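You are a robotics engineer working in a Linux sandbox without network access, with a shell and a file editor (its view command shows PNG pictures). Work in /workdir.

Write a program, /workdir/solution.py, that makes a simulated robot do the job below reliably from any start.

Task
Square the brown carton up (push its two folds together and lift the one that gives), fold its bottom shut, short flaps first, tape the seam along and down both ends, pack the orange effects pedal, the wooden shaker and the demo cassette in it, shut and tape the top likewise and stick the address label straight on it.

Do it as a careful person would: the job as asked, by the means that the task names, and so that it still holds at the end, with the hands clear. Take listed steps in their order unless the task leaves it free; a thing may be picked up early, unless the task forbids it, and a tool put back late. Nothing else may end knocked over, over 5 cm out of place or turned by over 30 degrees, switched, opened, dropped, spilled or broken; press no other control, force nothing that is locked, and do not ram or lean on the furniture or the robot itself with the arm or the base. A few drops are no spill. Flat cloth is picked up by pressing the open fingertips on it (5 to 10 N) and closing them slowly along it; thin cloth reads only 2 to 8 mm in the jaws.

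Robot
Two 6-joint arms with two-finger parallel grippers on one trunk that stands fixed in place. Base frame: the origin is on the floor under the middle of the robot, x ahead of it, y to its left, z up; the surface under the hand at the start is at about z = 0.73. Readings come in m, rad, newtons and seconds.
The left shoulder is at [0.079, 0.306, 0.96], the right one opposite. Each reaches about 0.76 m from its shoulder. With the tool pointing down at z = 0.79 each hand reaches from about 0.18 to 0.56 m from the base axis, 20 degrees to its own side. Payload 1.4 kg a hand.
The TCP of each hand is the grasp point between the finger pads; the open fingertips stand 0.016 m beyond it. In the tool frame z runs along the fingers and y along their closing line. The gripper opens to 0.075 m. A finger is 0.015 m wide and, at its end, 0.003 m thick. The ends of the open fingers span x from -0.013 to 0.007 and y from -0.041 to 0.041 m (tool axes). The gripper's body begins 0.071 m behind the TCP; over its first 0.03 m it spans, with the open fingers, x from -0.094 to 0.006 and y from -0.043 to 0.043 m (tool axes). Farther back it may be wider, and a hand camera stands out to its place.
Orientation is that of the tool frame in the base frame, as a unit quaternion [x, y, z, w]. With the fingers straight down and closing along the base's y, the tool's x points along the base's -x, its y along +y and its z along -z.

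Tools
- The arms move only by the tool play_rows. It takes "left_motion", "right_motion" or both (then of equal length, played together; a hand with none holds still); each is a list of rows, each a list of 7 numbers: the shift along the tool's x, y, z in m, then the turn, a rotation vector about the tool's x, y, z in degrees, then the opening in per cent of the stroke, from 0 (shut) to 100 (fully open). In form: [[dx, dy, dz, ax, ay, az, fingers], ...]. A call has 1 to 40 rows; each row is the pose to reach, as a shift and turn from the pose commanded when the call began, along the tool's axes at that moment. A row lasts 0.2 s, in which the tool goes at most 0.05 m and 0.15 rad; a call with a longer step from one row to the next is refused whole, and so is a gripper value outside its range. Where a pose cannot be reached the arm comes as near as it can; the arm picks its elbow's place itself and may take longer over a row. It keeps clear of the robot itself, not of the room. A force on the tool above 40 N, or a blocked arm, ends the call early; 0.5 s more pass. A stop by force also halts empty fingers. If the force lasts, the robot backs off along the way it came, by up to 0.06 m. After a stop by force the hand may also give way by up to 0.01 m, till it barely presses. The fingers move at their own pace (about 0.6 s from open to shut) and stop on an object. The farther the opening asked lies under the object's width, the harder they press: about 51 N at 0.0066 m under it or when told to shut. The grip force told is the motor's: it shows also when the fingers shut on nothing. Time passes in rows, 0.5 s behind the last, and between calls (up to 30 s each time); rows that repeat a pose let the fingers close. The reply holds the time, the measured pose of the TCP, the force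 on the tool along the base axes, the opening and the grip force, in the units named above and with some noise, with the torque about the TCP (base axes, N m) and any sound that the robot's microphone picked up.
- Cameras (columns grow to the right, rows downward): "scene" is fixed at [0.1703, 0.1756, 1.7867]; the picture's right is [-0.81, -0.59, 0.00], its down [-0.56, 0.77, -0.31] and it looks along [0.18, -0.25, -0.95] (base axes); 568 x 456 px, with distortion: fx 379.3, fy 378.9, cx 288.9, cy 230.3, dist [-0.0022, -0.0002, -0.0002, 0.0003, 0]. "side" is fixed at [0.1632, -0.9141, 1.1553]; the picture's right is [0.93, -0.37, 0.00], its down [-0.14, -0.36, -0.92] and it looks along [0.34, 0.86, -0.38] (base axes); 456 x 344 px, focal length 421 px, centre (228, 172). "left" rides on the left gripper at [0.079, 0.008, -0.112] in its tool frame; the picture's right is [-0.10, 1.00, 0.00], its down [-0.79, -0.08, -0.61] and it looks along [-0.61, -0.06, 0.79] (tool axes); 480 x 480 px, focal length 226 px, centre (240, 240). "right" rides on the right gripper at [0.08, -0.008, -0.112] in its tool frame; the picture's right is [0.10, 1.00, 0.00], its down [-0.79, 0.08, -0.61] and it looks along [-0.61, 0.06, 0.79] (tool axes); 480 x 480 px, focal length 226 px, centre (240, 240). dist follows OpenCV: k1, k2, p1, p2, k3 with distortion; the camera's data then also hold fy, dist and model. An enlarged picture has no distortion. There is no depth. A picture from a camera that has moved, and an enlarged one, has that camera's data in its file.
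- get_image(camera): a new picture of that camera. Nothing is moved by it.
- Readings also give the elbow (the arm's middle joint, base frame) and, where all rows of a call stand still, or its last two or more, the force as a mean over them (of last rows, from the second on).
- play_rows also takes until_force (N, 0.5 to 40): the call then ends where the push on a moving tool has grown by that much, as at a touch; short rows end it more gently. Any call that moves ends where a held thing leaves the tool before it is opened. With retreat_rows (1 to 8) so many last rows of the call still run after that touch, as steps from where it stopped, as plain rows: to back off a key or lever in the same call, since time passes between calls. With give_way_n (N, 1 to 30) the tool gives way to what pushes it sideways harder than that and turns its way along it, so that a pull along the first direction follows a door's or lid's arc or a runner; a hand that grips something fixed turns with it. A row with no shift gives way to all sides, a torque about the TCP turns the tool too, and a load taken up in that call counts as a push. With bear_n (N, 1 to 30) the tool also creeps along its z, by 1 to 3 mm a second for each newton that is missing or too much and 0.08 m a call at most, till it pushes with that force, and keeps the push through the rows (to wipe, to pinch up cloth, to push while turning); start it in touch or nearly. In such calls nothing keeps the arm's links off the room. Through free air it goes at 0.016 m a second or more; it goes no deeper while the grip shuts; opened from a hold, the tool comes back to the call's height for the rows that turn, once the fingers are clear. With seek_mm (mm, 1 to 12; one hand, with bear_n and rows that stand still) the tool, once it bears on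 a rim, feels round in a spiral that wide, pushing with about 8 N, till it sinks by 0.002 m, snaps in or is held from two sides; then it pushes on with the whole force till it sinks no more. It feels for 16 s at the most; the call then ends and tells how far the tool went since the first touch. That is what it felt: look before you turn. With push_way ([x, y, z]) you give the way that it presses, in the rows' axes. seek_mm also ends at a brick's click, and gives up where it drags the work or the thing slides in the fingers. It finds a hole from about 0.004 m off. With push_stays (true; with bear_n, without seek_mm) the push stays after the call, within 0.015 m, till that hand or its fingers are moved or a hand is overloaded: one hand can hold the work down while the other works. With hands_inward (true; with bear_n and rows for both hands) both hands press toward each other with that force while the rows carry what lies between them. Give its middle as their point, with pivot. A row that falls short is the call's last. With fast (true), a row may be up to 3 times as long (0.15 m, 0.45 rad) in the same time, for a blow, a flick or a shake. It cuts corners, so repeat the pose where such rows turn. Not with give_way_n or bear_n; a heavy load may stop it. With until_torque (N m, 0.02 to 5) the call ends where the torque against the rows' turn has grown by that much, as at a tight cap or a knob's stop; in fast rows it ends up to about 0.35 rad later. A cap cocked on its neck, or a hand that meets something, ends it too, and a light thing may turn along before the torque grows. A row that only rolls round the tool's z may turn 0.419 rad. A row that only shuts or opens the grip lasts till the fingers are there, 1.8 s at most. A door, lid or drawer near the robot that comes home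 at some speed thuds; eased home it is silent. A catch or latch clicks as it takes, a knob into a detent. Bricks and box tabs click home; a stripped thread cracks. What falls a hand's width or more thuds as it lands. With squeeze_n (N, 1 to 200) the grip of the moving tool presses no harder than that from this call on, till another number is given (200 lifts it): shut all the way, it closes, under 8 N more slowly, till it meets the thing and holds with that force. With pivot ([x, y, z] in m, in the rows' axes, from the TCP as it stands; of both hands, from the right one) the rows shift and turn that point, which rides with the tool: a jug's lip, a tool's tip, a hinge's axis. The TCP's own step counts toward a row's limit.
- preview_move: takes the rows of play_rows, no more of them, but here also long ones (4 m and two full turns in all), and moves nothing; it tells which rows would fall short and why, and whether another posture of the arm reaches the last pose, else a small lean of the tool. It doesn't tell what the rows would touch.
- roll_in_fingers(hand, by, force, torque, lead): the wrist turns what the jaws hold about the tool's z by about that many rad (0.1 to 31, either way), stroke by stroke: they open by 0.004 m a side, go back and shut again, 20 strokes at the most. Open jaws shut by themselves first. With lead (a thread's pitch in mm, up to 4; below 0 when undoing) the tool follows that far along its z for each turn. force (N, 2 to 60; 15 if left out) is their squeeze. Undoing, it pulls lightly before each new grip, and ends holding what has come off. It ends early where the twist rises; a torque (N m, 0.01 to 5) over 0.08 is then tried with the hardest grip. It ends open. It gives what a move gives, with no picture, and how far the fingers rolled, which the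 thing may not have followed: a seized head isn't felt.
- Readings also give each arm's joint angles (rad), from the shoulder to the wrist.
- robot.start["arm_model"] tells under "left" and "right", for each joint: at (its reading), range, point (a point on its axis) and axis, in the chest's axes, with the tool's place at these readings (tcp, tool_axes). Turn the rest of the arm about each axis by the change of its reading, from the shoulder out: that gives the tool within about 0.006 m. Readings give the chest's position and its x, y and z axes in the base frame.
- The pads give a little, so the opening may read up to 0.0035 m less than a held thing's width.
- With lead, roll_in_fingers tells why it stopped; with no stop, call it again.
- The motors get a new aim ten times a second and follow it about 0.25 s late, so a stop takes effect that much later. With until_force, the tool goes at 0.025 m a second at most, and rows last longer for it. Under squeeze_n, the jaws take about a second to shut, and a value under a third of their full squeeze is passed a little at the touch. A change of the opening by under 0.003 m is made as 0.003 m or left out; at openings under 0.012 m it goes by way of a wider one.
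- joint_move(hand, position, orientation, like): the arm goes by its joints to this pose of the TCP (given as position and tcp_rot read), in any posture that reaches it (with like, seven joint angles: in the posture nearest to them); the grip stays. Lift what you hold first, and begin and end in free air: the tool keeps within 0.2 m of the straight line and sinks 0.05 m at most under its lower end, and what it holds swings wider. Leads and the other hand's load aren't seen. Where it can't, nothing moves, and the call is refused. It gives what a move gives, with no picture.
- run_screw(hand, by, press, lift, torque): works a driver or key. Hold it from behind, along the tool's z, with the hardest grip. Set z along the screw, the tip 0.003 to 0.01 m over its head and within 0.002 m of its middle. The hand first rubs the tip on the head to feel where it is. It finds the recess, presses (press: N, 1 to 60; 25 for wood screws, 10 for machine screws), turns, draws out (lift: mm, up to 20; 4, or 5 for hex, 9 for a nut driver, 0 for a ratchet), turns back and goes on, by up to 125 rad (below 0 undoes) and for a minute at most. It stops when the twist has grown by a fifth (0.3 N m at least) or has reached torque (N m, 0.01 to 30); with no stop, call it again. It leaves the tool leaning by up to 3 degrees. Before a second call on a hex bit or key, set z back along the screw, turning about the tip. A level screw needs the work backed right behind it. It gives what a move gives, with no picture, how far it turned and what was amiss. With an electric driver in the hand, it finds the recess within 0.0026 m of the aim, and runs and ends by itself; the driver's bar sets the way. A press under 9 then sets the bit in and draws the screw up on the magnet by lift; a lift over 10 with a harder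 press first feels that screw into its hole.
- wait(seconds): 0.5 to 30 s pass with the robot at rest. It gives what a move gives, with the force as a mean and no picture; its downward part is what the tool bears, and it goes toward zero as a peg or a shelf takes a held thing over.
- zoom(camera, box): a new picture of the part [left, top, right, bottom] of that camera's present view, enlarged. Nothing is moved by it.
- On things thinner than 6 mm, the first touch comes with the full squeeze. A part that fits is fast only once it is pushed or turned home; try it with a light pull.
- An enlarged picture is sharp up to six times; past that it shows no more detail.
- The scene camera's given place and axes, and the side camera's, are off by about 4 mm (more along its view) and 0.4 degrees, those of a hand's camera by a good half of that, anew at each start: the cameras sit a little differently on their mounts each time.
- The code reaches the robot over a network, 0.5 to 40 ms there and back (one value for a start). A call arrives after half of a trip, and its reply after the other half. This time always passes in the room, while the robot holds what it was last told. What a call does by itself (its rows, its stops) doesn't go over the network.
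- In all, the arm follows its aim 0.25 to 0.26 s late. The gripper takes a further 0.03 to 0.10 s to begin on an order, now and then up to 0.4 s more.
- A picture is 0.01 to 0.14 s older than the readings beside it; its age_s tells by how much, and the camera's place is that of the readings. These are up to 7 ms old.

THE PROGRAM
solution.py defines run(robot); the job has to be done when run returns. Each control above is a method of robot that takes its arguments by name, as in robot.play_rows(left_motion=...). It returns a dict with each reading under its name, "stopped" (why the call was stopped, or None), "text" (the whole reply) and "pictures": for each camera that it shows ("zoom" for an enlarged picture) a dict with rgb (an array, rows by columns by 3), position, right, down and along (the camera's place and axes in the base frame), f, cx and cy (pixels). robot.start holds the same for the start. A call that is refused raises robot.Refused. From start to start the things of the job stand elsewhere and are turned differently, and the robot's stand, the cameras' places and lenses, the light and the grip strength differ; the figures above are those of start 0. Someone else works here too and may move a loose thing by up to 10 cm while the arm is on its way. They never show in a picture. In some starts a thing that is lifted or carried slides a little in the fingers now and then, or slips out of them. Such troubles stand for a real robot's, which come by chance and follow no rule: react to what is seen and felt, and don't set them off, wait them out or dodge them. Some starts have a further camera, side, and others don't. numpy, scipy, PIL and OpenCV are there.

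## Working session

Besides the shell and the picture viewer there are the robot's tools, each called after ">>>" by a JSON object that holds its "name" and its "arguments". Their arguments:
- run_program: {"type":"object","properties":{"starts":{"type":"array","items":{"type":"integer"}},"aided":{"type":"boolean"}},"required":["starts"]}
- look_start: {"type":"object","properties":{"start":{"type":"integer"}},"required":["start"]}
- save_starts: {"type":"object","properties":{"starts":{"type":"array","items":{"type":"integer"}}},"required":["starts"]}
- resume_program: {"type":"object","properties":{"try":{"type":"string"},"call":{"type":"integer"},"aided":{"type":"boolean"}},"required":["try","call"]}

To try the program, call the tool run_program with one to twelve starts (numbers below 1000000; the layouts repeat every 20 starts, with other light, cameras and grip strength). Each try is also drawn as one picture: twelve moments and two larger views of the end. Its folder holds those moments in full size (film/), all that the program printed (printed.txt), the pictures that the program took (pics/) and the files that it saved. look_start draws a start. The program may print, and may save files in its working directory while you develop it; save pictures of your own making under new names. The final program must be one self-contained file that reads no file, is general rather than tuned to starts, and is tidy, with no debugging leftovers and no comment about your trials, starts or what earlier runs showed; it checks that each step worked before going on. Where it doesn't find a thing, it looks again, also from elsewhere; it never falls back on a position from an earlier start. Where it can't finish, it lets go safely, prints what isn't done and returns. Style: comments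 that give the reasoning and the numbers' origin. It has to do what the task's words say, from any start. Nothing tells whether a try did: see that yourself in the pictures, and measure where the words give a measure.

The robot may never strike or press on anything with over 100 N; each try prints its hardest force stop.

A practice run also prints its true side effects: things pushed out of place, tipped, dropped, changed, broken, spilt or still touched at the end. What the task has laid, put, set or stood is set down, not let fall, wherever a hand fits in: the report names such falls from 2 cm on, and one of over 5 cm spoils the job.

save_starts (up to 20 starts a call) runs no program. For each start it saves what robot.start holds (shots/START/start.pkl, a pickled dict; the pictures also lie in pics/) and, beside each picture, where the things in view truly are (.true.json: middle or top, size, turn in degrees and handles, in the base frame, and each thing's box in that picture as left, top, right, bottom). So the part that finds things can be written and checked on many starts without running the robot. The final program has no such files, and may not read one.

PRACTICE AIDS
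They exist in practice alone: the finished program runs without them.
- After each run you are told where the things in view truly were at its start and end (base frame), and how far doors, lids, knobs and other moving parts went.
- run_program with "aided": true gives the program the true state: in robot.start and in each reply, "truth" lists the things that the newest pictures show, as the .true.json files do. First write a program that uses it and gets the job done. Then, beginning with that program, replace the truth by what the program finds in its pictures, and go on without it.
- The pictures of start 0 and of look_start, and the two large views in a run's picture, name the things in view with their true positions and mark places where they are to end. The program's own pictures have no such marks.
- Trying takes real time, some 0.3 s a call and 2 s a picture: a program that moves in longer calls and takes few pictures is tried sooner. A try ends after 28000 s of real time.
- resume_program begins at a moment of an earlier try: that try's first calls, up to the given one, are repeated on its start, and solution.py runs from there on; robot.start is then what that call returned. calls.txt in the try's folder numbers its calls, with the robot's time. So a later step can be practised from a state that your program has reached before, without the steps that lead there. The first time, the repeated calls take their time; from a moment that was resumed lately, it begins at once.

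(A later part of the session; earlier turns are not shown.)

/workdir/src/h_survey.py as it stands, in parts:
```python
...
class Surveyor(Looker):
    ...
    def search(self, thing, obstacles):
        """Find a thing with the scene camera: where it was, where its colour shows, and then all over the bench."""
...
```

```bash
cd /workdir; sed -n 1,218p src/l_fold.py
```

```text
from k_open import *

# How far each flap is folded. A short one that springs back to under 82 degrees wedges the long ones, so the left one is
# tucked right in. The things in the carton leave the right one no room for that: it is held down instead.
FOLDS = (165, 133, 91, 91)
# The stages of a fold: the flap's angle, the tool's lean, how far from the hinge the fingertip is, and the push in N.
# The creases give at 0.27 and 0.39 N m, as measured with the arm; the pushes are a little above what that takes.
SHORT_FOLD = ((0, 55, 0.051, 5), (12, 55, 0.051, 10), (25, 55, 0.051, 9.5), (40, 55, 0.051, 7), (55, 55, 0.051, 5.5),
              (72, 42, 0.048, 5.5), (87, 22, 0.048, 5.5), (100, 3, 0.048, 5.5))
LONG_FOLD = ((0, 55, 0.053, 7), (12, 55, 0.053, 13.5), (25, 55, 0.053, 11.5), (40, 52, 0.055, 8), (55, 45, 0.057, 7),
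             (68, 28, 0.06, 8), (80, 12, 0.06, 7), (91, 0, 0.06, 9))


def sprung(angle):
    """Where a flap springs back to from this angle, as measured on pictures."""
    return np.clip(0.59 * (angle - 8), 0, 90)


def stretch(camera, forward):
    """A finger is a wedge of 42 degrees. Leaning along a flap's edge, it is crossed by that so many times farther back."""
    return np.maximum(cos(42) / cos(np.minimum(42 + camera * forward, 85)), 1 / cos(forward))


def ploughing(flap, side, camera, forward, along):
    """The stages (angle, tool, opening, downward push, where that acts) of folding a flap with one hand.

    A sideways push would slide the light carton away. So the hand comes from over the carton, and the slope of a finger
    ploughs the flap's edge inward with a force that points mostly down; later the fingertip presses on its face.
    A short flap has to go far past the level: there the other finger backs the wall, and the jaws squeeze the two.
    """
    upright = turn(flap.out, forward) @ aim(-UP, np.multiply.outer(camera, flap.along))
    shift, wide, stages = np.multiply.outer(along, flap.along), 0.07 * (side < 2), []

    def add(angle, tip, lean, opening, push, at):
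        tool = tipped(tip + shift + flap.normal(lean) * opening / 2, turn(flap.along, -lean) @ upright)
        stages.append((angle, tool, opening, push, at + shift))

    for angle, lean, radius, push in SHORT_FOLD if wide else LONG_FOLD:
        if angle < 60:
            # Farther back the finger thickens fast, which adds to its slope.
            back = np.minimum((FLAP - radius) * stretch(camera, forward), 0.035)
            thick, overlap = np.interp(back, (0.012, 0.024, 0.052), (0.005, 0.007, 0.02)), back / stretch(camera, forward)
            at, lean = flap.point(angle, FLAP, CARD / 2), lean - np.interp(thick, (0.007, 0.012), (0, 8))
            tip = at - overlap[..., None] * flap.direction(lean) + thick[..., None] * flap.normal(lean)
        else:
            tip = at = flap.point(angle, radius, 0.003)
        add(angle, tip, lean, wide, push, at)
    for angle in np.arange(117, FOLDS[side] + 1, 16):
        at = flap.point(angle, np.interp(angle, (100, 165), (0.048, 0.038)), CARD / 2)
        opening = (flap.hinge - at) @ flap.out + np.interp(angle, (100, 135), (0.022, 0.002))
        add(angle, at, 0, opening, 1 + 6.3 * sin(angle), at)
    return stages


class Folder(Opener):
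    """Folds the flaps of the standing carton."""

    def close(self):
        """Fold the four flaps in, the short ones first."""
        for side in (1, 0, 2, 3)[self.carton.folded:]:
            tried = []
            for _ in range(4):
                if side == 1 and self.carton.shear < 84.5 and not self.carton.sealed:
                    self.true_up()
                done = self.fold(side, tried)
                self.track()
                if done and self.carton.flaps[side] > sprung(FOLDS[side]) - 9:
                    self.carton.folded += 1
                    break
            else:
                raise Failed("a flap does not fold")

    def plan_fold(self, side, tried):
        """The hand that has the more room to fold a flap, its stages, and the room that these take.

        A style (camera's side, lean along the flap, place on it) that is like one of those `tried` is avoided.
        """
        carton = self.carton
        if side < 2:
            styles = grid((-1, 1), np.arange(-30, 31, 10), (-0.04, -0.025, -0.01, 0.01, 0.025, 0.04))
            others = carton.parts([k for k in range(4, 8) if k != 4 + side])
        else:
            styles = grid((-1, 1), np.arange(-60, 61, 10), np.arange(-0.08, 0.081 if side == 3 else -0.03, 0.02))
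            others = carton.parts([9 - side]) + [carton.body()]
        styles = np.array(styles)[:, stretch(*styles[:2]) < 2.1]
        stages, plans = ploughing(carton.flap(side), side, *styles), []
        # The leaning finger crosses the flap's edge up to 22 mm above its tip, which must not be too near the corner.
        crossing = np.abs(styles[2] - 0.022 * np.tan(styles[1] * DEG))
        fancy = -3 * np.abs(styles[2]) - 0.5 * stretch(*styles[:2]) - 40 * np.maximum(crossing - 0.09, 0)
        fancy -= 0.4 * sum((np.abs(styles.T - style) < (1, 15, 0.01)).all(1) for style in tried)
        for h in HANDS[:1] if side == 2 else HANDS:
            stations = [(h, stages[i][1], stages[i][2], others) for i in (0, 3, 4, 5, 7, -1)]
            liking = fancy + 0.25 * np.minimum(self.arm[h].strength(stages[1][1]) - stages[1][3] - 0.5, 0)
            plans.append(((self.judge(stations)[0] + liking).max(), h, stations, liking))
        _, hand, stations, liking = max(plans)
        k = self.arrange(stations, liking)
        log("fold", side, hand, styles[:, k])  #D
        tried.append(styles[:, k])
        return hand, ploughing(carton.flap(side), side, *styles[:, k]), self.room_for(stations, k)

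    def fold(self, side, tried):
        """Fold one flap in, from wherever it stands. False if it doesn't come along."""
        carton, flap = self.carton, self.carton.flap(side)
        hand, stages, room = self.plan_fold(side, tried)
        if side == 2:
            self.hold_short(Cloud("left arm", np.vstack([self.guard(hand, self.pressing(hand, tool, -push * UP))
                                                         for _, tool, _, push, _ in stages])), *room)
        else:
            self.make_way(hand, Pose.stack([stage[1] for stage in stages]))
        rest = carton.flaps[side]
        first = max(k for k, stage in enumerate(stages) if stage[0] <= rest)
        # A flap that has been bent before is springy up to where it was, and takes the full push only from there on.
        stages = [(angle, tool, opening, push * (np.clip((angle - rest) / (8 + 0.69 * rest), 0.25, 1) if rest else 1), at)
                  for angle, tool, opening, push, at in stages]
        self.reach(hand, stages[first][1].moved(0.04 * UP + 0.01 * flap.out), stages[0][2])
        self.move({hand: stages[first][1]}, speed=0.08)
        reached = first
        while reached < len(stages) and self.plough(hand, flap, *stages[reached]):
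            reached += 1
        done = reached == len(stages) and (side > 1 or self.tuck(hand, flap, FOLDS[side]))
        if done:
            for _, tool, self.grip[hand], _, _ in stages[-2:6:-1] if side < 2 else stages[6:4:-1]:
                self.move({hand: tool}, speed=0.06)
        rise = 0.1 * UP if side < 2 or not done else flap.point(45, 0.055, 0.03) - flap.point(68, 0.06)
        self.move({hand: [self.pose(hand), self.pose(hand).moved(rise)]}, speed=0.08)
        if side == 2:
            self.move({"right": self.cmd["right"].moved(0.09 * UP)}, speed=0.1)
        carton.flaps[side] = max(carton.flaps[side], sprung(stages[reached - (1 if done else 2)][0]) * (reached > 1))
        carton.reshape()
        return done

    def plough(self, hand, flap, angle, tool, opening, push, at):
        """One stage of a fold. False if the flap doesn't come along, or the finger has slipped off it.

        The carton slides under a sideways push of 0.3 of its load. A hand that lags adds to that push, so it is
        made to catch up by a greater load.
        """
        self.grip[hand], slant = opening, np.interp(angle, (0, 12, 25, 55, 68, 90), (0.05, 0.19, 0.14, 0.11, 0.18, 0))
        for push in np.minimum(push + vec(0, 2, 4), self.arm[hand].strength(tool)):
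            stopped = self.move({hand: self.arm[hand].pushing(tool, (-push * (UP + slant * flap.out), at))},
                                speed=0.08, spin=25, hold=1)
            behind, high = (self.pose(hand).p - tool.p) @ np.column_stack([flap.out, UP])
            log(now(self), f" push {angle} {push:.0f} {1000 * behind:.0f} {1000 * high:.0f} w {1000 * self.width(hand):.0f}/{1000 * opening:.0f}", np.round(self.force(hand) @ self.carton.frame.R), carton_truth(self))  #D
            if stopped and "blocked" in stopped:
                return False
            if not 0 < angle < 95 or high + min(behind, 0.01) < 0.005:
                break
        return -0.03 < high < (0.011 if angle < 100 else 0.025)

    def tuck(self, hand, flap, angle):
        """Squeeze a short flap on to this angle. The pad's friction on the wall keeps the hand higher than was asked."""
        depth = (flap.hinge - self.tip(hand))[2]
        opening = depth * np.tan((180 - angle) * DEG) + 0.001
        for _ in range(2):
            self.move({hand: [opening]}, hold=2)
        log(now(self), f" tuck {depth:.4f} w {1000 * self.width(hand):.1f}/{1000 * opening:.1f}", np.round(self.force(hand) @ self.carton.frame.R), np.round(1000 * (flap.hinge - self.tip(hand))[2]), carton_truth(self))  #D
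        return depth > 0.012 and self.width(hand) < opening + 0.003

    def hold_short(self, *keep_off):
        """Hold the right short flap down with the right hand, near the far wall, where the near flap doesn't come."""
        carton, flap = self.carton, self.carton.flap(1)
        flaps = [panel for angle in (0, 30, 60, 90) for panel in carton.parts([6], flaps=np.full(4, angle))] + carton.parts([7])
        poses = tipped(flap.point(93, 0.042, CARD / 2) + 0.038 * flap.along, orientations(40))
        k = self.arrange([("right", pose, 0.0, flaps + [carton.body()]) for pose in (poses, poses.moved(0.09 * UP))],
                         np.minimum(clearance(self.guard("right", poses), keep_off) / 0.01, 2) - poses.R[:, 2, 2])
        self.make_way("right", poses[k])
        self.reach("right", poses[k].moved(0.09 * UP), 0.0)
        self.settle("right", poses[k].moved(0.025 * UP))
        self.move({"right": self.pressing("right", poses[k], -2 * UP)}, speed=0.05, hold=1)
        peek(self, f"short held {np.round(1000 * (self.pose('right').p - poses[k].p) @ carton.frame.R)} {poses[k].R[:, 2] @ carton.frame.R}")  #D

    def flap_grasps(self, side, along=0.0):
        """The tool, in the carton's frame, pinching a flap's edge in several ways; and the liking for each."""
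        flap, angle = self.carton.flap(side, Pose()), self.carton.flaps[side]
        camera, forward = grid((-1, 1), np.arange(-60, 61, 15))
        axes = turn(flap.along, -angle) @ turn(flap.out, forward) @ aim(-UP, np.outer(camera, flap.along))
        return tipped(flap.point(angle, FLAP - 0.02) + along * flap.along, axes), -np.abs(forward) / 200

    def pinch(self, hand, pose):
        self.reach(hand, pose * Pose(-0.05 * UP), 0.024)
        self.settle(hand, pose)
        self.move({hand: [0.0]}, hold=3, squeeze_n=200)

    def unpinch(self, hand):
        self.move({hand: [0.024] * 3 + [self.cmd[hand] * Pose(-0.05 * UP)]}, speed=0.08)

    def true_up(self):
        """Square the standing tube: moving it may have skewed it, and then the short flaps would catch on the long ones.

        The left hand holds the near wall by its flap, and the right one pushes the far wall along. From anywhere past
        the square the corners spring back to about 87 degrees.
        """
        carton = self.carton
        frame, u = carton.frame, carton.frame.R[:, 0]
        tools, liking = self.flap_grasps(2, -0.06)
        grasp, axes = frame * tools, frame.R @ orientations(60)
        corner = vec(LONG + CARD / 2, 0, carton.depth() + 0.02) - SHORT * heading(carton.shear)

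        def pusher(style, angle, gap=0.0):
            return tipped(frame(corner + 0.125 * heading(angle)) + gap * u, axes[style])

        def stations(style):
            right_wall = carton.parts([1, 5])
            return [("right", pusher(style, carton.shear, gap), 0.0, right_wall) for gap in (0.03, 0)] + [("right", pusher(style, 105), 0.0, [])]

        style = self.styles_for(lambda _, i: stations(i), 1, -0.8 * axes[..., 2] @ u)
        k = self.arrange([("left", pose, 0.024, []) for pose in (grasp * Pose(-0.05 * UP), grasp)] + stations(style.repeat(len(liking))), liking)
        self.reach("right", pusher(style[0], carton.shear, 0.03), 0.0)
        self.pinch("left", grasp[k])
        self.move({"right": [pusher(style[0], carton.shear), self.pressing("right", pusher(style[0], 105), -3 * u)],
                   "left": [grasp[k], self.pressing("left", grasp[k], 3 * u)]}, speed=0.05, hold=2)
        peek(self, f"trued {np.round(axes[style[0]][:, 2] @ frame.R, 2)} {np.round(self.force('left') @ frame.R, 1)} {np.round(self.force('right') @ frame.R, 1)}")  #D
        self.move({"right": [pusher(style[0], 85), pusher(style[0], carton.shear, 0.03)], "left": grasp[k]}, speed=0.05)
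        self.unpinch("left")
        carton.frame = frame.moved(SHORT * (cos(87) - cos(carton.shear)) * u)
        carton.reshape(shear=87.0)
        self.track()
```

```bash
cd /workdir; for s in 9 16; do awk '/^fold 3/{f=1} f; /MARK close1/{exit}' runs/105_start$s/log.txt | grep -v '^  \|^$' | cut -c1-190 | head -24; echo; done
```

```text
fold 3 right [ 1.   10.   -0.08]
[203 t=341]  push 0 7 -2 -6 w 0/0 [-0. -1.  6.] th=87 fbf=50 lbf=93 rbf=85 [0.289, -0.24, 0.857] -73 90
[204 t=342]  push 12 14 -2 -8 w 0/0 [-0.  2. 12.] th=88 bbf=7 fbf=48 lbf=93 rbf=85 ftf=2 [0.287, -0.241, 0.857] -74 90
[205 t=343]  push 25 12 2 -3 w 0/0 [-1.  3. 11.] th=88 bbf=14 fbf=48 lbf=93 rbf=85 btf=-3 ftf=4 [0.284, -0.243, 0.857] -74 90
[206 t=344]  push 40 8 9 7 w 0/0 [-1.  5.  8.] th=88 bbf=15 fbf=48 lbf=93 rbf=85 btf=-4 ftf=10 [0.274, -0.246, 0.856] -74 90
[207 t=345]  push 40 10 5 5 w 0/0 [-1.  3. 11.] th=88 bbf=18 fbf=48 lbf=93 rbf=85 btf=-4 ftf=10 [0.274, -0.246, 0.856] -74 90
[208 t=346]  push 40 12 -1 -2 w 0/0 [-0. -1. 10.] th=89 bbf=32 fbf=48 lbf=93 rbf=86 btf=3 ftf=3 [0.284, -0.243, 0.856] -75 90
[209 t=347]  push 55 7 -1 -1 w 0/0 [ 0. -0.  5.] th=90 bbf=48 fbf=48 lbf=93 rbf=87 btf=3 ftf=3 [0.285, -0.243, 0.856] -75 90
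[210 t=349]  push 68 8 -20 -21 w 0/0 [-2. -1.  0.] th=89 bbf=24 fbf=48 lbf=93 rbf=86 btf=-2 ftf=2 [0.217, -0.227, 0.856] -90 90
[211 t=350]  push 80 7 -15 -19 w 0/0 [-1. -1.  1.] th=89 bbf=23 fbf=48 lbf=93 rbf=86 ftf=2 [0.216, -0.226, 0.856] -91 90
[212 t=351]  push 91 9 -5 -21 w 0/0 [-1.  1.  0.] th=89 bbf=23 fbf=48 lbf=93 rbf=86 ftf=2 [0.216, -0.226, 0.856] -91 90
[217 t=357] track 0.94 [  0.294  -0.229 -90.118] 88 [90. 71. 49. 49.] | true th=89 bbf=23 fbf=48 lbf=93 rbf=86 ftf=2 [0.216, -0.226, 0.856] -91 90 err [1. 0. 1.] 0.9
places [  0.294  -0.229 -90.118] [-11.95 -11.95]
places [  0.38  -0.24 -66.  ] [ 0.79 -0.4 ]
arrange 21 1.0 1.6 [1.0, 1.0, 1.0, 1.0]
drag [  0.2941  -0.2292 -90.1183] [  0.38  -0.24 -66.  ] 21
[227 t=381] track 0.94 [  0.358  -0.234 -76.837] 87 [90. 71. 49. 49.] | true th=88 bbf=16 fbf=50 lbf=93 rbf=86 [0.281, -0.248, 0.856] -77 90 err [1. 1. 1.] 0.2
places [  0.358  -0.234 -76.837] [-4.17 -4.17]
places [  0.38  -0.24 -66.  ] [ 0.79 -0.4 ]
arrange 21 1.0 1.6 [1.0, 1.0, 1.0, 1.0]
drag [  0.358   -0.2336 -76.8373] [  0.38  -0.24 -66.  ] 21
[236 t=401] track 0.94 [  0.359  -0.233 -69.415] 96 [84. 90. 66. 15.] | true th=88 bbf=16 fbf=50 lbf=93 rbf=86 [0.285, -0.259, 0.856] -70 90 err [ 5. -8.  1.] 0.6
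places [  0.359  -0.233 -69.415] [0.58 0.58]
places [  0.38  -0.24 -66.  ] [ 0.79 -0.4 ]

fold 3 right [ 1.    0.   -0.08]
[335 t=623]  push 0 7 -1 -3 w 0/0 [ 0. -1.  7.] th=87 fbf=49 lbf=96 rbf=85 [0.292, -0.251, 0.857] -68 90
[336 t=624]  push 12 14 -1 -5 w 0/0 [-0.  1. 13.] th=88 bbf=8 fbf=48 lbf=96 rbf=85 [0.289, -0.254, 0.856] -68 90
[337 t=625]  push 25 12 3 -1 w 0/0 [-0.  2. 11.] th=88 bbf=14 fbf=48 lbf=96 rbf=85 btf=-4 ftf=4 [0.286, -0.256, 0.856] -68 90
[338 t=626]  push 40 8 8 9 w 0/0 [0. 5. 8.] th=88 bbf=15 fbf=48 lbf=96 rbf=85 btf=-4 ftf=9 [0.275, -0.261, 0.856] -68 90
[339 t=627]  push 40 10 5 8 w 0/0 [-1.  1. 11.] th=88 bbf=18 fbf=48 lbf=96 rbf=85 btf=-4 ftf=9 [0.276, -0.261, 0.856] -68 90
[340 t=628]  push 40 12 0 3 w 0/0 [-1. -1. 11.] th=89 bbf=28 fbf=48 lbf=96 rbf=86 ftf=3 [0.282, -0.259, 0.856] -68 90
[341 t=629]  push 55 7 -5 -4 w 0/0 [ 0. -0.  5.] th=90 bbf=53 fbf=48 lbf=96 rbf=87 btf=3 [0.286, -0.26, 0.856] -68 90
[342 t=630]  push 68 8 -18 -17 w 0/0 [0. 2. 3.] th=90 bbf=39 fbf=48 lbf=96 rbf=86 btf=-2 ftf=2 [0.234, -0.257, 0.856] -78 90
[343 t=632]  push 80 7 -14 -16 w 0/0 [-1. -1.  0.] th=89 bbf=25 fbf=48 lbf=95 rbf=86 btf=-2 ftf=2 [0.228, -0.255, 0.856] -79 90
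[344 t=633]  push 91 9 -5 -6 w 0/0 [-1. -1.  5.] th=89 bbf=24 fbf=48 lbf=95 rbf=86 [0.235, -0.253, 0.863] -79 92
[349 t=639] track 0.96 [  0.305  -0.24  -78.142] 88 [90. 75. 49. 49.] | true th=89 bbf=24 fbf=48 lbf=95 rbf=86 [0.23, -0.254, 0.856] -79 90 err [-1.  1.  1.] 0.9
places [  0.305  -0.24  -78.142] [-5.13 -5.13]
places [  0.38  -0.24 -66.  ] [ 0.61 -2.78]
arrange 21 0.8 1.44 [0.92, 1.0, 1.0, 1.0]
drag [  0.3045  -0.2401 -78.1424] [  0.38  -0.24 -66.  ] 21
[359 t=663] track 0.93 [  0.356  -0.234 -63.061] 93 [90. 75. 49. 49.] | true th=88 bbf=17 fbf=50 rbf=86 [0.287, -0.268, 0.856] -64 90 err [ 3. -5.  1.] 0.9
places [  0.356  -0.234 -63.061] [-2.23 -2.23]
places [  0.38  -0.24 -66.  ] [ 0.61 -2.78]
arrange 31 0.79 1.44 [1.0, 1.0, 1.0, 1.0]
drag [  0.3563  -0.2345 -63.0614] [  0.38  -0.24 -66.  ] 31
[368 t=686] track 0.95 [  0.36   -0.234 -63.403] 87 [90. 75. 49. 49.] | true th=88 bbf=17 fbf=50 rbf=86 [0.291, -0.266, 0.856] -64 90 err [-2.  1.  1.] 0.6
places [  0.36   -0.234 -63.403] [-1.74 -1.74]
places [  0.38  -0.24 -66.  ] [ 0.61 -2.78]
```

```bash
cd /workdir; cat > t/f3.py <<'EOF'
import re,glob,sys,numpy as np
side=sys.argv[2] if len(sys.argv)>2 else '3'
for f in sorted(glob.glob(f'/workdir/runs/{sys.argv[1]}*/log.txt')):
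    L=open(f).read().split('\n'); end='b'
    for i,l in enumerate(L):
        if 'MARK turn' in l: end='t'
        if l.startswith('fold '+side):
            P=[]; 
            for m in L[i+1:i+40]:
                if ' track ' in m or m.startswith('fold'): break
                g=re.search(r' push (\d+) (\d+) (\S+) (\S+) w .*?\] (th=.*?) \[(\S+), (\S+), \S+\] (\S+)',m)
                if g:
                    a=re.search((('b' if side=='3' else 'f')+end+'f')+r'=(\S+)',g[5]); P.append((int(g[1]),int(g[2]),int(g[3]),int(g[4]),int(a[1]) if a else 0,float(g[6]),float(g[7]),int(g[8])))
            if not P: continue
            P=np.array(P); last={int(p[0]):p for p in P}
            print(f.split('/')[3][:3]+'_'+f.split('/')[3][9:],end,l[7:8],re.sub(r' +',' ',l[l.index('['):]),'n',len(P),' '.join(f'{a}:{p[4]:.0f}({p[2]:.0f},{p[3]:.0f})' for a,p in last.items() if a in(25,40,55,68,91)),f'slid {1000*np.linalg.norm(P[-1,5:7]-P[0,5:7]):.0f} {P[-1,7]-P[0,7]:.0f} at {P[0,5]:.2f} {P[0,7]:.0f}')
EOF
python3 t/f3.py '10[05]'
```

```text
100_0 b r [ 1. 10. -0.08] n 10 25:14(4,-1) 40:39(-5,-5) 55:55(-3,-5) 68:73(-6,-10) 91:90(-2,-4) slid 10 0 at 0.34 -64
100_0 t r [ 1. 10. -0.08] n 8 25:50(1,-6) 40:50(1,-6) 55:50(1,-8) 68:50(-2,-7) 91:50(1,-4) slid 6 -2 at 0.50 -60
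100_1 b l [ 1. -20. 0.08] n 10 25:16(3,1) 40:39(-4,-2) 55:57(-3,-6) 68:73(-1,-8) 91:90(4,0) slid 8 -1 at 0.31 -62
100_1 t l [ 1. -20. 0.08] n 10 25:51(-1,-3) 40:51(-2,-7) 55:51(1,-7) 68:51(5,-10) 91:51(7,0) slid 3 1 at 0.49 -61
100_12 b l [ 1. -20. 0.02] n 9 25:17(1,-1) 40:36(-3,-1) 55:56(-3,-5) 68:66(2,-5) 91:90(6,-1) slid 10 0 at 0.31 -61
100_12 t l [ 1. -10. 0.08] n 8 25:50(-4,-7) 40:50(1,-6) 55:50(1,-6) 68:50(2,-5) 91:50(5,-3) slid 5 1 at 0.47 -65
100_13 b r [ 1. 0. -0.08] n 10 25:14(4,-2) 40:45(-8,-11) 55:55(-4,-7) 68:69(-5,-9) 91:90(-2,-6) slid 11 -2 at 0.32 -55
100_13 t l [ 1. -20. 0.06] n 9 25:50(-5,-5) 40:50(1,-3) 55:50(1,-5) 68:50(1,-13) 91:50(6,-1) slid 4 2 at 0.50 -58
100_2 b l [ 1. -20. 0.06] n 8 25:18(0,0) 40:33(2,3) 55:55(-3,-4) 68:73(-3,-7) 91:90(2,0) slid 9 1 at 0.36 -65
100_4 b l [ 1. -20. 0.02] n 9 25:18(0,1) 40:45(-7,-7) 55:56(-2,-4) 68:78(-2,-12) 91:90(4,0) slid 9 0 at 0.29 -57
100_4 t l [ 1. -20. 0.06] n 10 25:50(-6,-6) 40:50(-2,-6) 55:50(1,-6) 68:50(2,-13) 91:50(6,-2) slid 4 1 at 0.48 -59
100_6 b l [ 1. -20. 0.08] n 9 25:14(3,1) 40:42(-5,-5) 55:56(-2,-5) 68:78(-2,-13) 91:90(4,-2) slid 9 -1 at 0.34 -54
100_6 t r [ 1. 10. -0.08] n 8 25:50(0,-7) 40:50(1,-7) 55:50(0,-7) 68:50(0,-5) 91:50(2,-3) slid 6 -2 at 0.50 -57
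100_7 b r [ 1. 0. -0.08] n 10 25:13(3,-1) 40:52(-11,-17) 55:54(-4,-8) 68:65(-5,-7) 91:90(-2,-5) slid 13 -1 at 0.31 -62
100_7 t r [ 1. 0. -0.02] n 8 25:50(-1,-6) 40:50(-4,-11) 55:50(-1,-8) 68:50(-4,-8) 91:50(-1,-5) slid 10 -1 at 0.48 -59
100_9 b r [ 1. 10. -0.08] n 13 25:13(4,-3) 40:16(7,6) 55:52(-5,-6) 68:55(1,-2) 91:88(6,-4) slid 14 -1 at 0.29 -69
105_11 b l [ 1. -20. 0.06] n 10 25:18(-1,1) 40:45(-7,-6) 55:58(-3,-5) 68:76(-2,-10) 91:90(4,0) slid 7 0 at 0.32 -65
105_11 t r [ 1. 0. -0.02] n 8 25:50(-1,-7) 40:50(-3,-10) 55:50(-2,-7) 68:50(-2,-7) 91:50(1,-6) slid 10 0 at 0.48 -52
105_14 b l [ 1. -20. 0.08] n 9 25:16(2,1) 40:46(-8,-9) 55:58(-3,-6) 68:77(-3,-12) 91:90(2,-2) slid 9 0 at 0.31 -70
105_14 t r [ 1. 10. -0.08] n 8 25:50(1,-5) 40:50(1,-5) 55:50(0,-7) 68:50(1,-5) 91:50(3,-1) slid 6 -2 at 0.50 -55
105_16 b r [ 1. 0. -0.08] n 10 25:14(3,-1) 40:28(0,3) 55:53(-5,-4) 68:39(-18,-17) 91:24(-5,-6) slid 57 -11 at 0.29 -68
105_18 b l [ 1. -20. 0.08] n 10 25:15(-1,2) 40:59(-16,-21) 55:58(-3,-7) 68:78(-2,-12) 91:90(4,0) slid 5 -1 at 0.38 -52
105_18 t l [ 1. -20. 0.06] n 10 25:51(-5,-6) 40:51(-1,-7) 55:50(1,-8) 68:50(4,-10) 91:50(9,-1) slid 2 0 at 0.47 -60
105_19 b l [ 1. -20. 0.08] n 9 25:18(1,0) 40:53(-11,-16) 55:58(-1,-6) 68:80(-1,-13) 91:90(5,0) slid 9 -2 at 0.34 -53
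105_19 t l [ 1. -20. 0.08] n 10 25:50(-2,-5) 40:50(1,-5) 55:50(1,-7) 68:50(3,-8) 91:50(7,-1) slid 3 1 at 0.49 -61
105_2 b l [ 1. -20. 0.08] n 9 25:16(2,1) 40:51(-10,-13) 55:57(-2,-5) 68:78(-3,-11) 91:90(5,0) slid 9 -1 at 0.34 -55
105_2 t l [ 1. -20. 0.08] n 10 25:50(-6,-7) 40:50(-2,-6) 55:50(1,-7) 68:50(1,-12) 91:50(6,-1) slid 4 1 at 0.54 -53
105_33 b r [ 1. 0. -0.08] n 9 25:16(3,2) 40:41(-4,-3) 55:57(-4,-4) 68:77(-10,-12) 91:90(-4,-2) slid 11 -1 at 0.33 -54
105_33 t l [ 1. -20. 0.06] n 9 25:50(-2,-5) 40:50(2,-4) 55:50(2,-7) 68:50(3,-12) 91:50(7,-3) slid 2 1 at 0.47 -61
105_43 b r [ 1. 0. -0.08] n 13 25:14(1,-2) 40:17(5,6) 55:54(-7,-8) 68:58(-2,-4) 91:28(-6,-8) slid 62 -10 at 0.32 -64
105_43 b l [ 1. -20. 0.08] n 9 25:29(0,-4) 40:40(3,-4) 55:56(0,-10) 68:63(7,-5) 91:90(7,-3) slid 10 0 at 0.25 -74
105_43 t r [ 1. 0. -0.08] n 8 25:50(3,-5) 40:50(3,-3) 55:50(-1,-7) 68:50(-4,-9) 91:50(-1,-6) slid 7 -3 at 0.47 -61
105_9 b r [ 1. 10. -0.08] n 10 25:14(2,-3) 40:32(-1,-2) 55:48(-1,-1) 68:24(-20,-21) 91:23(-5,-21) slid 74 -18 at 0.29 -73
```

```bash
cd /workdir; grep -h "flaps hold it up" runs/10[05]*/log.txt | awk '{printf "%s(%s,%s) ", $5,$8,$9}'; echo; awk '/MARK close1/{f=1} f; /MARK turn/{exit}' runs/105_start43/log.txt | grep -v '^  \|^$\|roll \[-\|arrange\|places\|confirm' | cut -c1-165 | head -75
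```

```text
15.0(49.,49.]) 12.0(49.,49.]) 13.0(49.,49.]) 12.0(49.,49.]) 13.0(49.,49.]) 10.0(90.,90.]) 9.0(90.,90.]) 15.0(49.,49.]) 14.0(49.,49.]) 16.0(49.,49.]) 14.0(49.,49.]) 3.0(90.,90.]) 15.0(49.,49.]) 12.0(49.,49.]) 14.0(48.,48.]) 11.0(49.,49.]) 13.0(49.,49.]) 14.0(49.,49.]) 15.0(49.,49.]) 14.0(49.,49.]) 14.0(49.,49.]) 12.0(49.,49.]) 14.0(49.,49.]) 15.0(49.,49.]) 14.0(49.,49.]) 15.0(49.,49.]) 16.0(49.,49.]) 14.0(49.,49.]) 15.0(49.,49.]) 14.0(49.,49.]) 17.0(49.,49.]) 14.0(49.,47.]) 2.0(90.,90.]) 2.0(90.,90.]) 16.0(49.,49.]) 3.0(66.,15.]) 
MARK close1 call 256 t=424 real 168 MB 204
shift tape gun right 3.96 [ 0.4755 -0.5088 14.482 ] [ 0.48 -0.52 45.  ]
[265 t=437] taken tape gun right 0.0217 [ 0.26  0.   -0.97]
[284 t=470] taken tape gun right 0.0217 [ 0.26 -0.   -0.97]
holder 0.88 [ 0.71  0.   -0.71]
flaps hold it up 14.0 [90. 82. 49. 47.]
[291 t=489] peek held [-0.0304 -0.0022  0.1787] [-1.4  2.3 13.3] th=87 bbf=90 fbf=90 lbf=94 rbf=90 [0.324, -0.26, 0.856] -65 90
[296 t=498] peek leg th=87 bbf=90 fbf=90 lbf=94 rbf=90 [0.324, -0.26, 0.856] -65 90
[302 t=507] peek first end th=88 bbf=90 fbf=90 lbf=94 rbf=90 [0.324, -0.26, 0.856] -65 90
[306 t=519] roll [20. 10. 15.  1.  7.] [22.  1. 10.] [1. 1. 7.]
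[307 t=523] roll [50. 10. 35.  1.  7.] [51. -0. 10.] [-0. -0.  7.]
[308 t=526] roll [70. 10. 55.  1.  7.] [71.  0.  9.] [ 0. -1.  6.]
[309 t=529] roll [85.  9. 78.  1.  7.] [83. -1.  8.] [ 1. -1.  7.]
[310 t=529] peek top th=87 bbf=90 fbf=90 lbf=94 rbf=90 [0.324, -0.26, 0.856] -65 90
anchor [0.54] [  0.09 -45.    65.   -30.  ]
[314 t=535] peek anchor [-0.0928  0.0463  0.1776] [ 1.1 -0.5 14.8] th=87 bbf=90 fbf=90 lbf=94 rbf=90 [0.324, -0.26, 0.856] -65 90
[315 t=536] roll [89.  8. 78.  1.  6.] [88.  0.  8.] [ 1. -1.  4.]
[316 t=537] roll [95.  8. 78.  1.  6.] [94.  1.  8.] [ 0. -0.  7.]
[317 t=538] roll [101.   8.  78.   1.   6.] [101.   1.   8.] [ 1. -0.  5.]
[318 t=539] roll [107.   8.  78.   1.   4.] [115.   7.   1.] [-0. -1.  1.]
[319 t=540] roll [113.   8.  78.   1.   4.] [125.   8. -16.] [ 0. -1.  1.]
[320 t=541] roll [125. -13.  78.  -2.   0.] [119.  -3. -10.] [-1. -1.  1.]
[321 t=543] roll [119. -13.  78.  -6.   1.] [108. -10.  -3.] [-4. -2.  2.]
[322 t=544] roll [119. -39.  64.  -6.   1.] [ 66. -34.   8.] [0. 1. 2.]
[323 t=546] roll [119. -66.  50.  -6.   1.] [ 28. -45.   8.] [0. 0. 8.]
[324 t=546] peek second end [-0.0924  0.0462  0.1777] [ 1.7 -2.8 13.1] th=87 bbf=90 fbf=90 lbf=94 rbf=90 [0.334, -0.266, 0.856] -62 90
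[325 t=551] roll [28.  8. 42. -3.  0.] [ -5. -17.  13.] [ 0. -0. -0.]
[326 t=553] roll [28.  8. 33. -3.  0.] [ -4. -14.  13.] [-1. -0.  0.]
[327 t=556] roll [63.  8. 45.  0.  0.] [56. -2. 11.] [0. 0. 1.]
[328 t=556] peek cut th=88 bbf=90 fbf=90 lbf=94 rbf=90 [0.334, -0.266, 0.857] -62 90
[338 t=579] track 0.99 [  0.4    -0.23  -61.673] 86 [90. 90. 90. 90.] | true th=87 bbf=90 fbf=90 rbf=90 [0.334, -0.266, 0.856] -62 90 err [-4.  4.  1.] 0.3
tape [[7.5, 7.5, 7.8, 7.7, 8.1, 7.7, 7.6, 7.8, 7.7, 7.7, 7.6, 7.6, 7.8, 7.7, 7.7, 7.9, 8.2], [-1.3, -1.4, -1.5, -1.4, -1.5, -1.5, -1.2, -1.3, -1.2, -1.3, -1.2, -1.1,
tape [[0.0, 0.1, -0.1], [0.0, -0.1, -0.1]]
tape [[3.4, 3.4, 5.0], [-0.8, -0.7, -0.9]]
[359 t=615] taken tape gun right 0.0217 [ 0.26 -0.   -0.97]
holder 0.84 [ 0.71 -0.   -0.71]
flaps hold it up 2.0 [90. 90. 90. 90.]
[365 t=633] peek held [-0.0367 -0.0024  0.1784] [-2.3  3.6 13. ] th=87 bbf=90 fbf=90 lbf=94 rbf=90 [0.342, -0.273, 0.856] -62 90
[370 t=642] peek leg th=88 bbf=90 fbf=90 lbf=94 rbf=90 [0.342, -0.273, 0.856] -62 90
[376 t=650] peek first end th=87 bbf=90 fbf=90 lbf=94 rbf=90 [0.342, -0.273, 0.856] -62 90
[380 t=664] roll [20. 11. 15.  1.  7.] [20.  3. 12.] [1. 0. 8.]
[381 t=667] roll [50. 12. 35.  1.  7.] [53.  1. 11.] [-0.  1.  8.]
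[382 t=670] roll [70. 11. 55.  1.  7.] [71.  0.  9.] [0. 1. 7.]
[383 t=673] roll [85.  9. 78.  1.  7.] [83.  0.  8.] [ 1. -0.  7.]
[384 t=673] peek top th=87 bbf=90 fbf=90 lbf=94 rbf=90 [0.342, -0.273, 0.856] -62 90
anchor [0.98] [  0.06 -45.    65.   -60.  ]
[388 t=681] peek anchor [-0.0628  0.044   0.1764] [ 1.4 -0.4 13.3] th=87 bbf=90 fbf=90 lbf=94 rbf=90 [0.341, -0.273, 0.856] -62 90
[389 t=682] roll [89.  8. 78.  1.  6.] [86.  1.  8.] [ 2. -1.  6.]
[390 t=683] roll [95.  8. 78.  1.  6.] [93.  1.  8.] [ 2. -1.  6.]
[391 t=684] roll [101.   8.  78.   1.   6.] [99.  1.  8.] [ 1. -0.  6.]
[392 t=684] roll [107.   8.  78.   1.   6.] [124.  12. -15.] [ 1. -2.  1.]
[393 t=686] roll [124. -13.  78.  -2.   0.] [120.  -2. -13.] [-1. -0.  0.]
[394 t=688] roll [120. -13.  78.  -6.   1.] [118.  -3. -14.] [-6.  0.  1.]
[395 t=689] roll [120. -39.  64.  -6.   1.] [117.  -1. -36.] [-6.  0.  1.]
[396 t=691] roll [120. -66.  50.  -6.   1.] [116.  -0. -63.] [-6.  1.  1.]
[397 t=691] peek second end [-0.063   0.0448  0.1768] [ 2.  -2.2 11.7] th=88 bbf=90 fbf=90 lbf=94 rbf=90 [0.341, -0.274, 0.856] -62 90
[398 t=693] roll [116. -63.  42.  -3.   0.] [117.   2. -63.] [-4.  0. -0.]
[399 t=695] roll [116. -63.  33.  -3.   0.] [121.   8. -54.] [-4.  0.  2.]
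[400 t=698] roll [151. -63.  45.   0.   0.] [146.  -2. -65.] [ 1. -0.  0.]
[401 t=698] peek cut th=88 bbf=90 fbf=90 lbf=94 rbf=90 [0.341, -0.274, 0.856] -62 90
[412 t=723] track 0.99 [  0.408  -0.238 -61.826] 86 [90. 90. 90. 90.] | true th=88 bbf=90 fbf=90 rbf=90 [0.341, -0.274, 0.856] -62 90 err [-3.  4.  1.] 0.2
tape [[7.8, 7.7, 7.9, 8.0, 7.8, 7.9, 7.7, 7.7, 7.8, 7.8, 7.9, 7.9, 7.7, 7.9, 8.0, 8.0, 8.3], [-1.4, -1.3, -1.4, -1.5, -1.5, -1.4, -1.2, -1.4, -1.3, -1.4, -1.3, -1.4,
tape [[0.1, 0.1, 0.0], [-0.2, -0.1, -0.0]]
tape [[3.2, 3.4, 4.1], [-0.5, -0.6, -0.6]]
[431 t=757] taken tape gun right 0.0217 [ 0.26 -0.   -0.97]
holder 0.74 [ 0.71  0.   -0.71]
flaps hold it up 2.0 [90. 90. 90. 90.]
[437 t=776] peek held [-0.0397 -0.0022  0.1784] [-2.2  4.9 13.3] th=88 bbf=90 fbf=90 lbf=94 rbf=90 [0.345, -0.278, 0.856] -62 90
[442 t=785] peek leg th=88 bbf=90 fbf=90 lbf=94 rbf=90 [0.345, -0.278, 0.856] -62 90
[448 t=794] peek first end th=88 bbf=90 fbf=90 lbf=94 rbf=90 [0.345, -0.278, 0.856] -62 90
[452 t=807] roll [20. 17. 15.  1.  7.] [20.  2. 18.] [1. 0. 8.]
[453 t=811] roll [50. 18. 35.  1.  7.] [55.  0. 16.] [-0. -1.  8.]
[454 t=814] roll [70. 16. 55.  1.  7.] [72.  2. 14.] [ 0. -1.  7.]
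[455 t=817] roll [85. 14. 78.  1.  7.] [84.  1. 10.] [ 1. -1.  6.]
[456 t=817] peek top th=88 bbf=90 fbf=90 lbf=94 rbf=90 [0.345, -0.278, 0.856] -62 90
```

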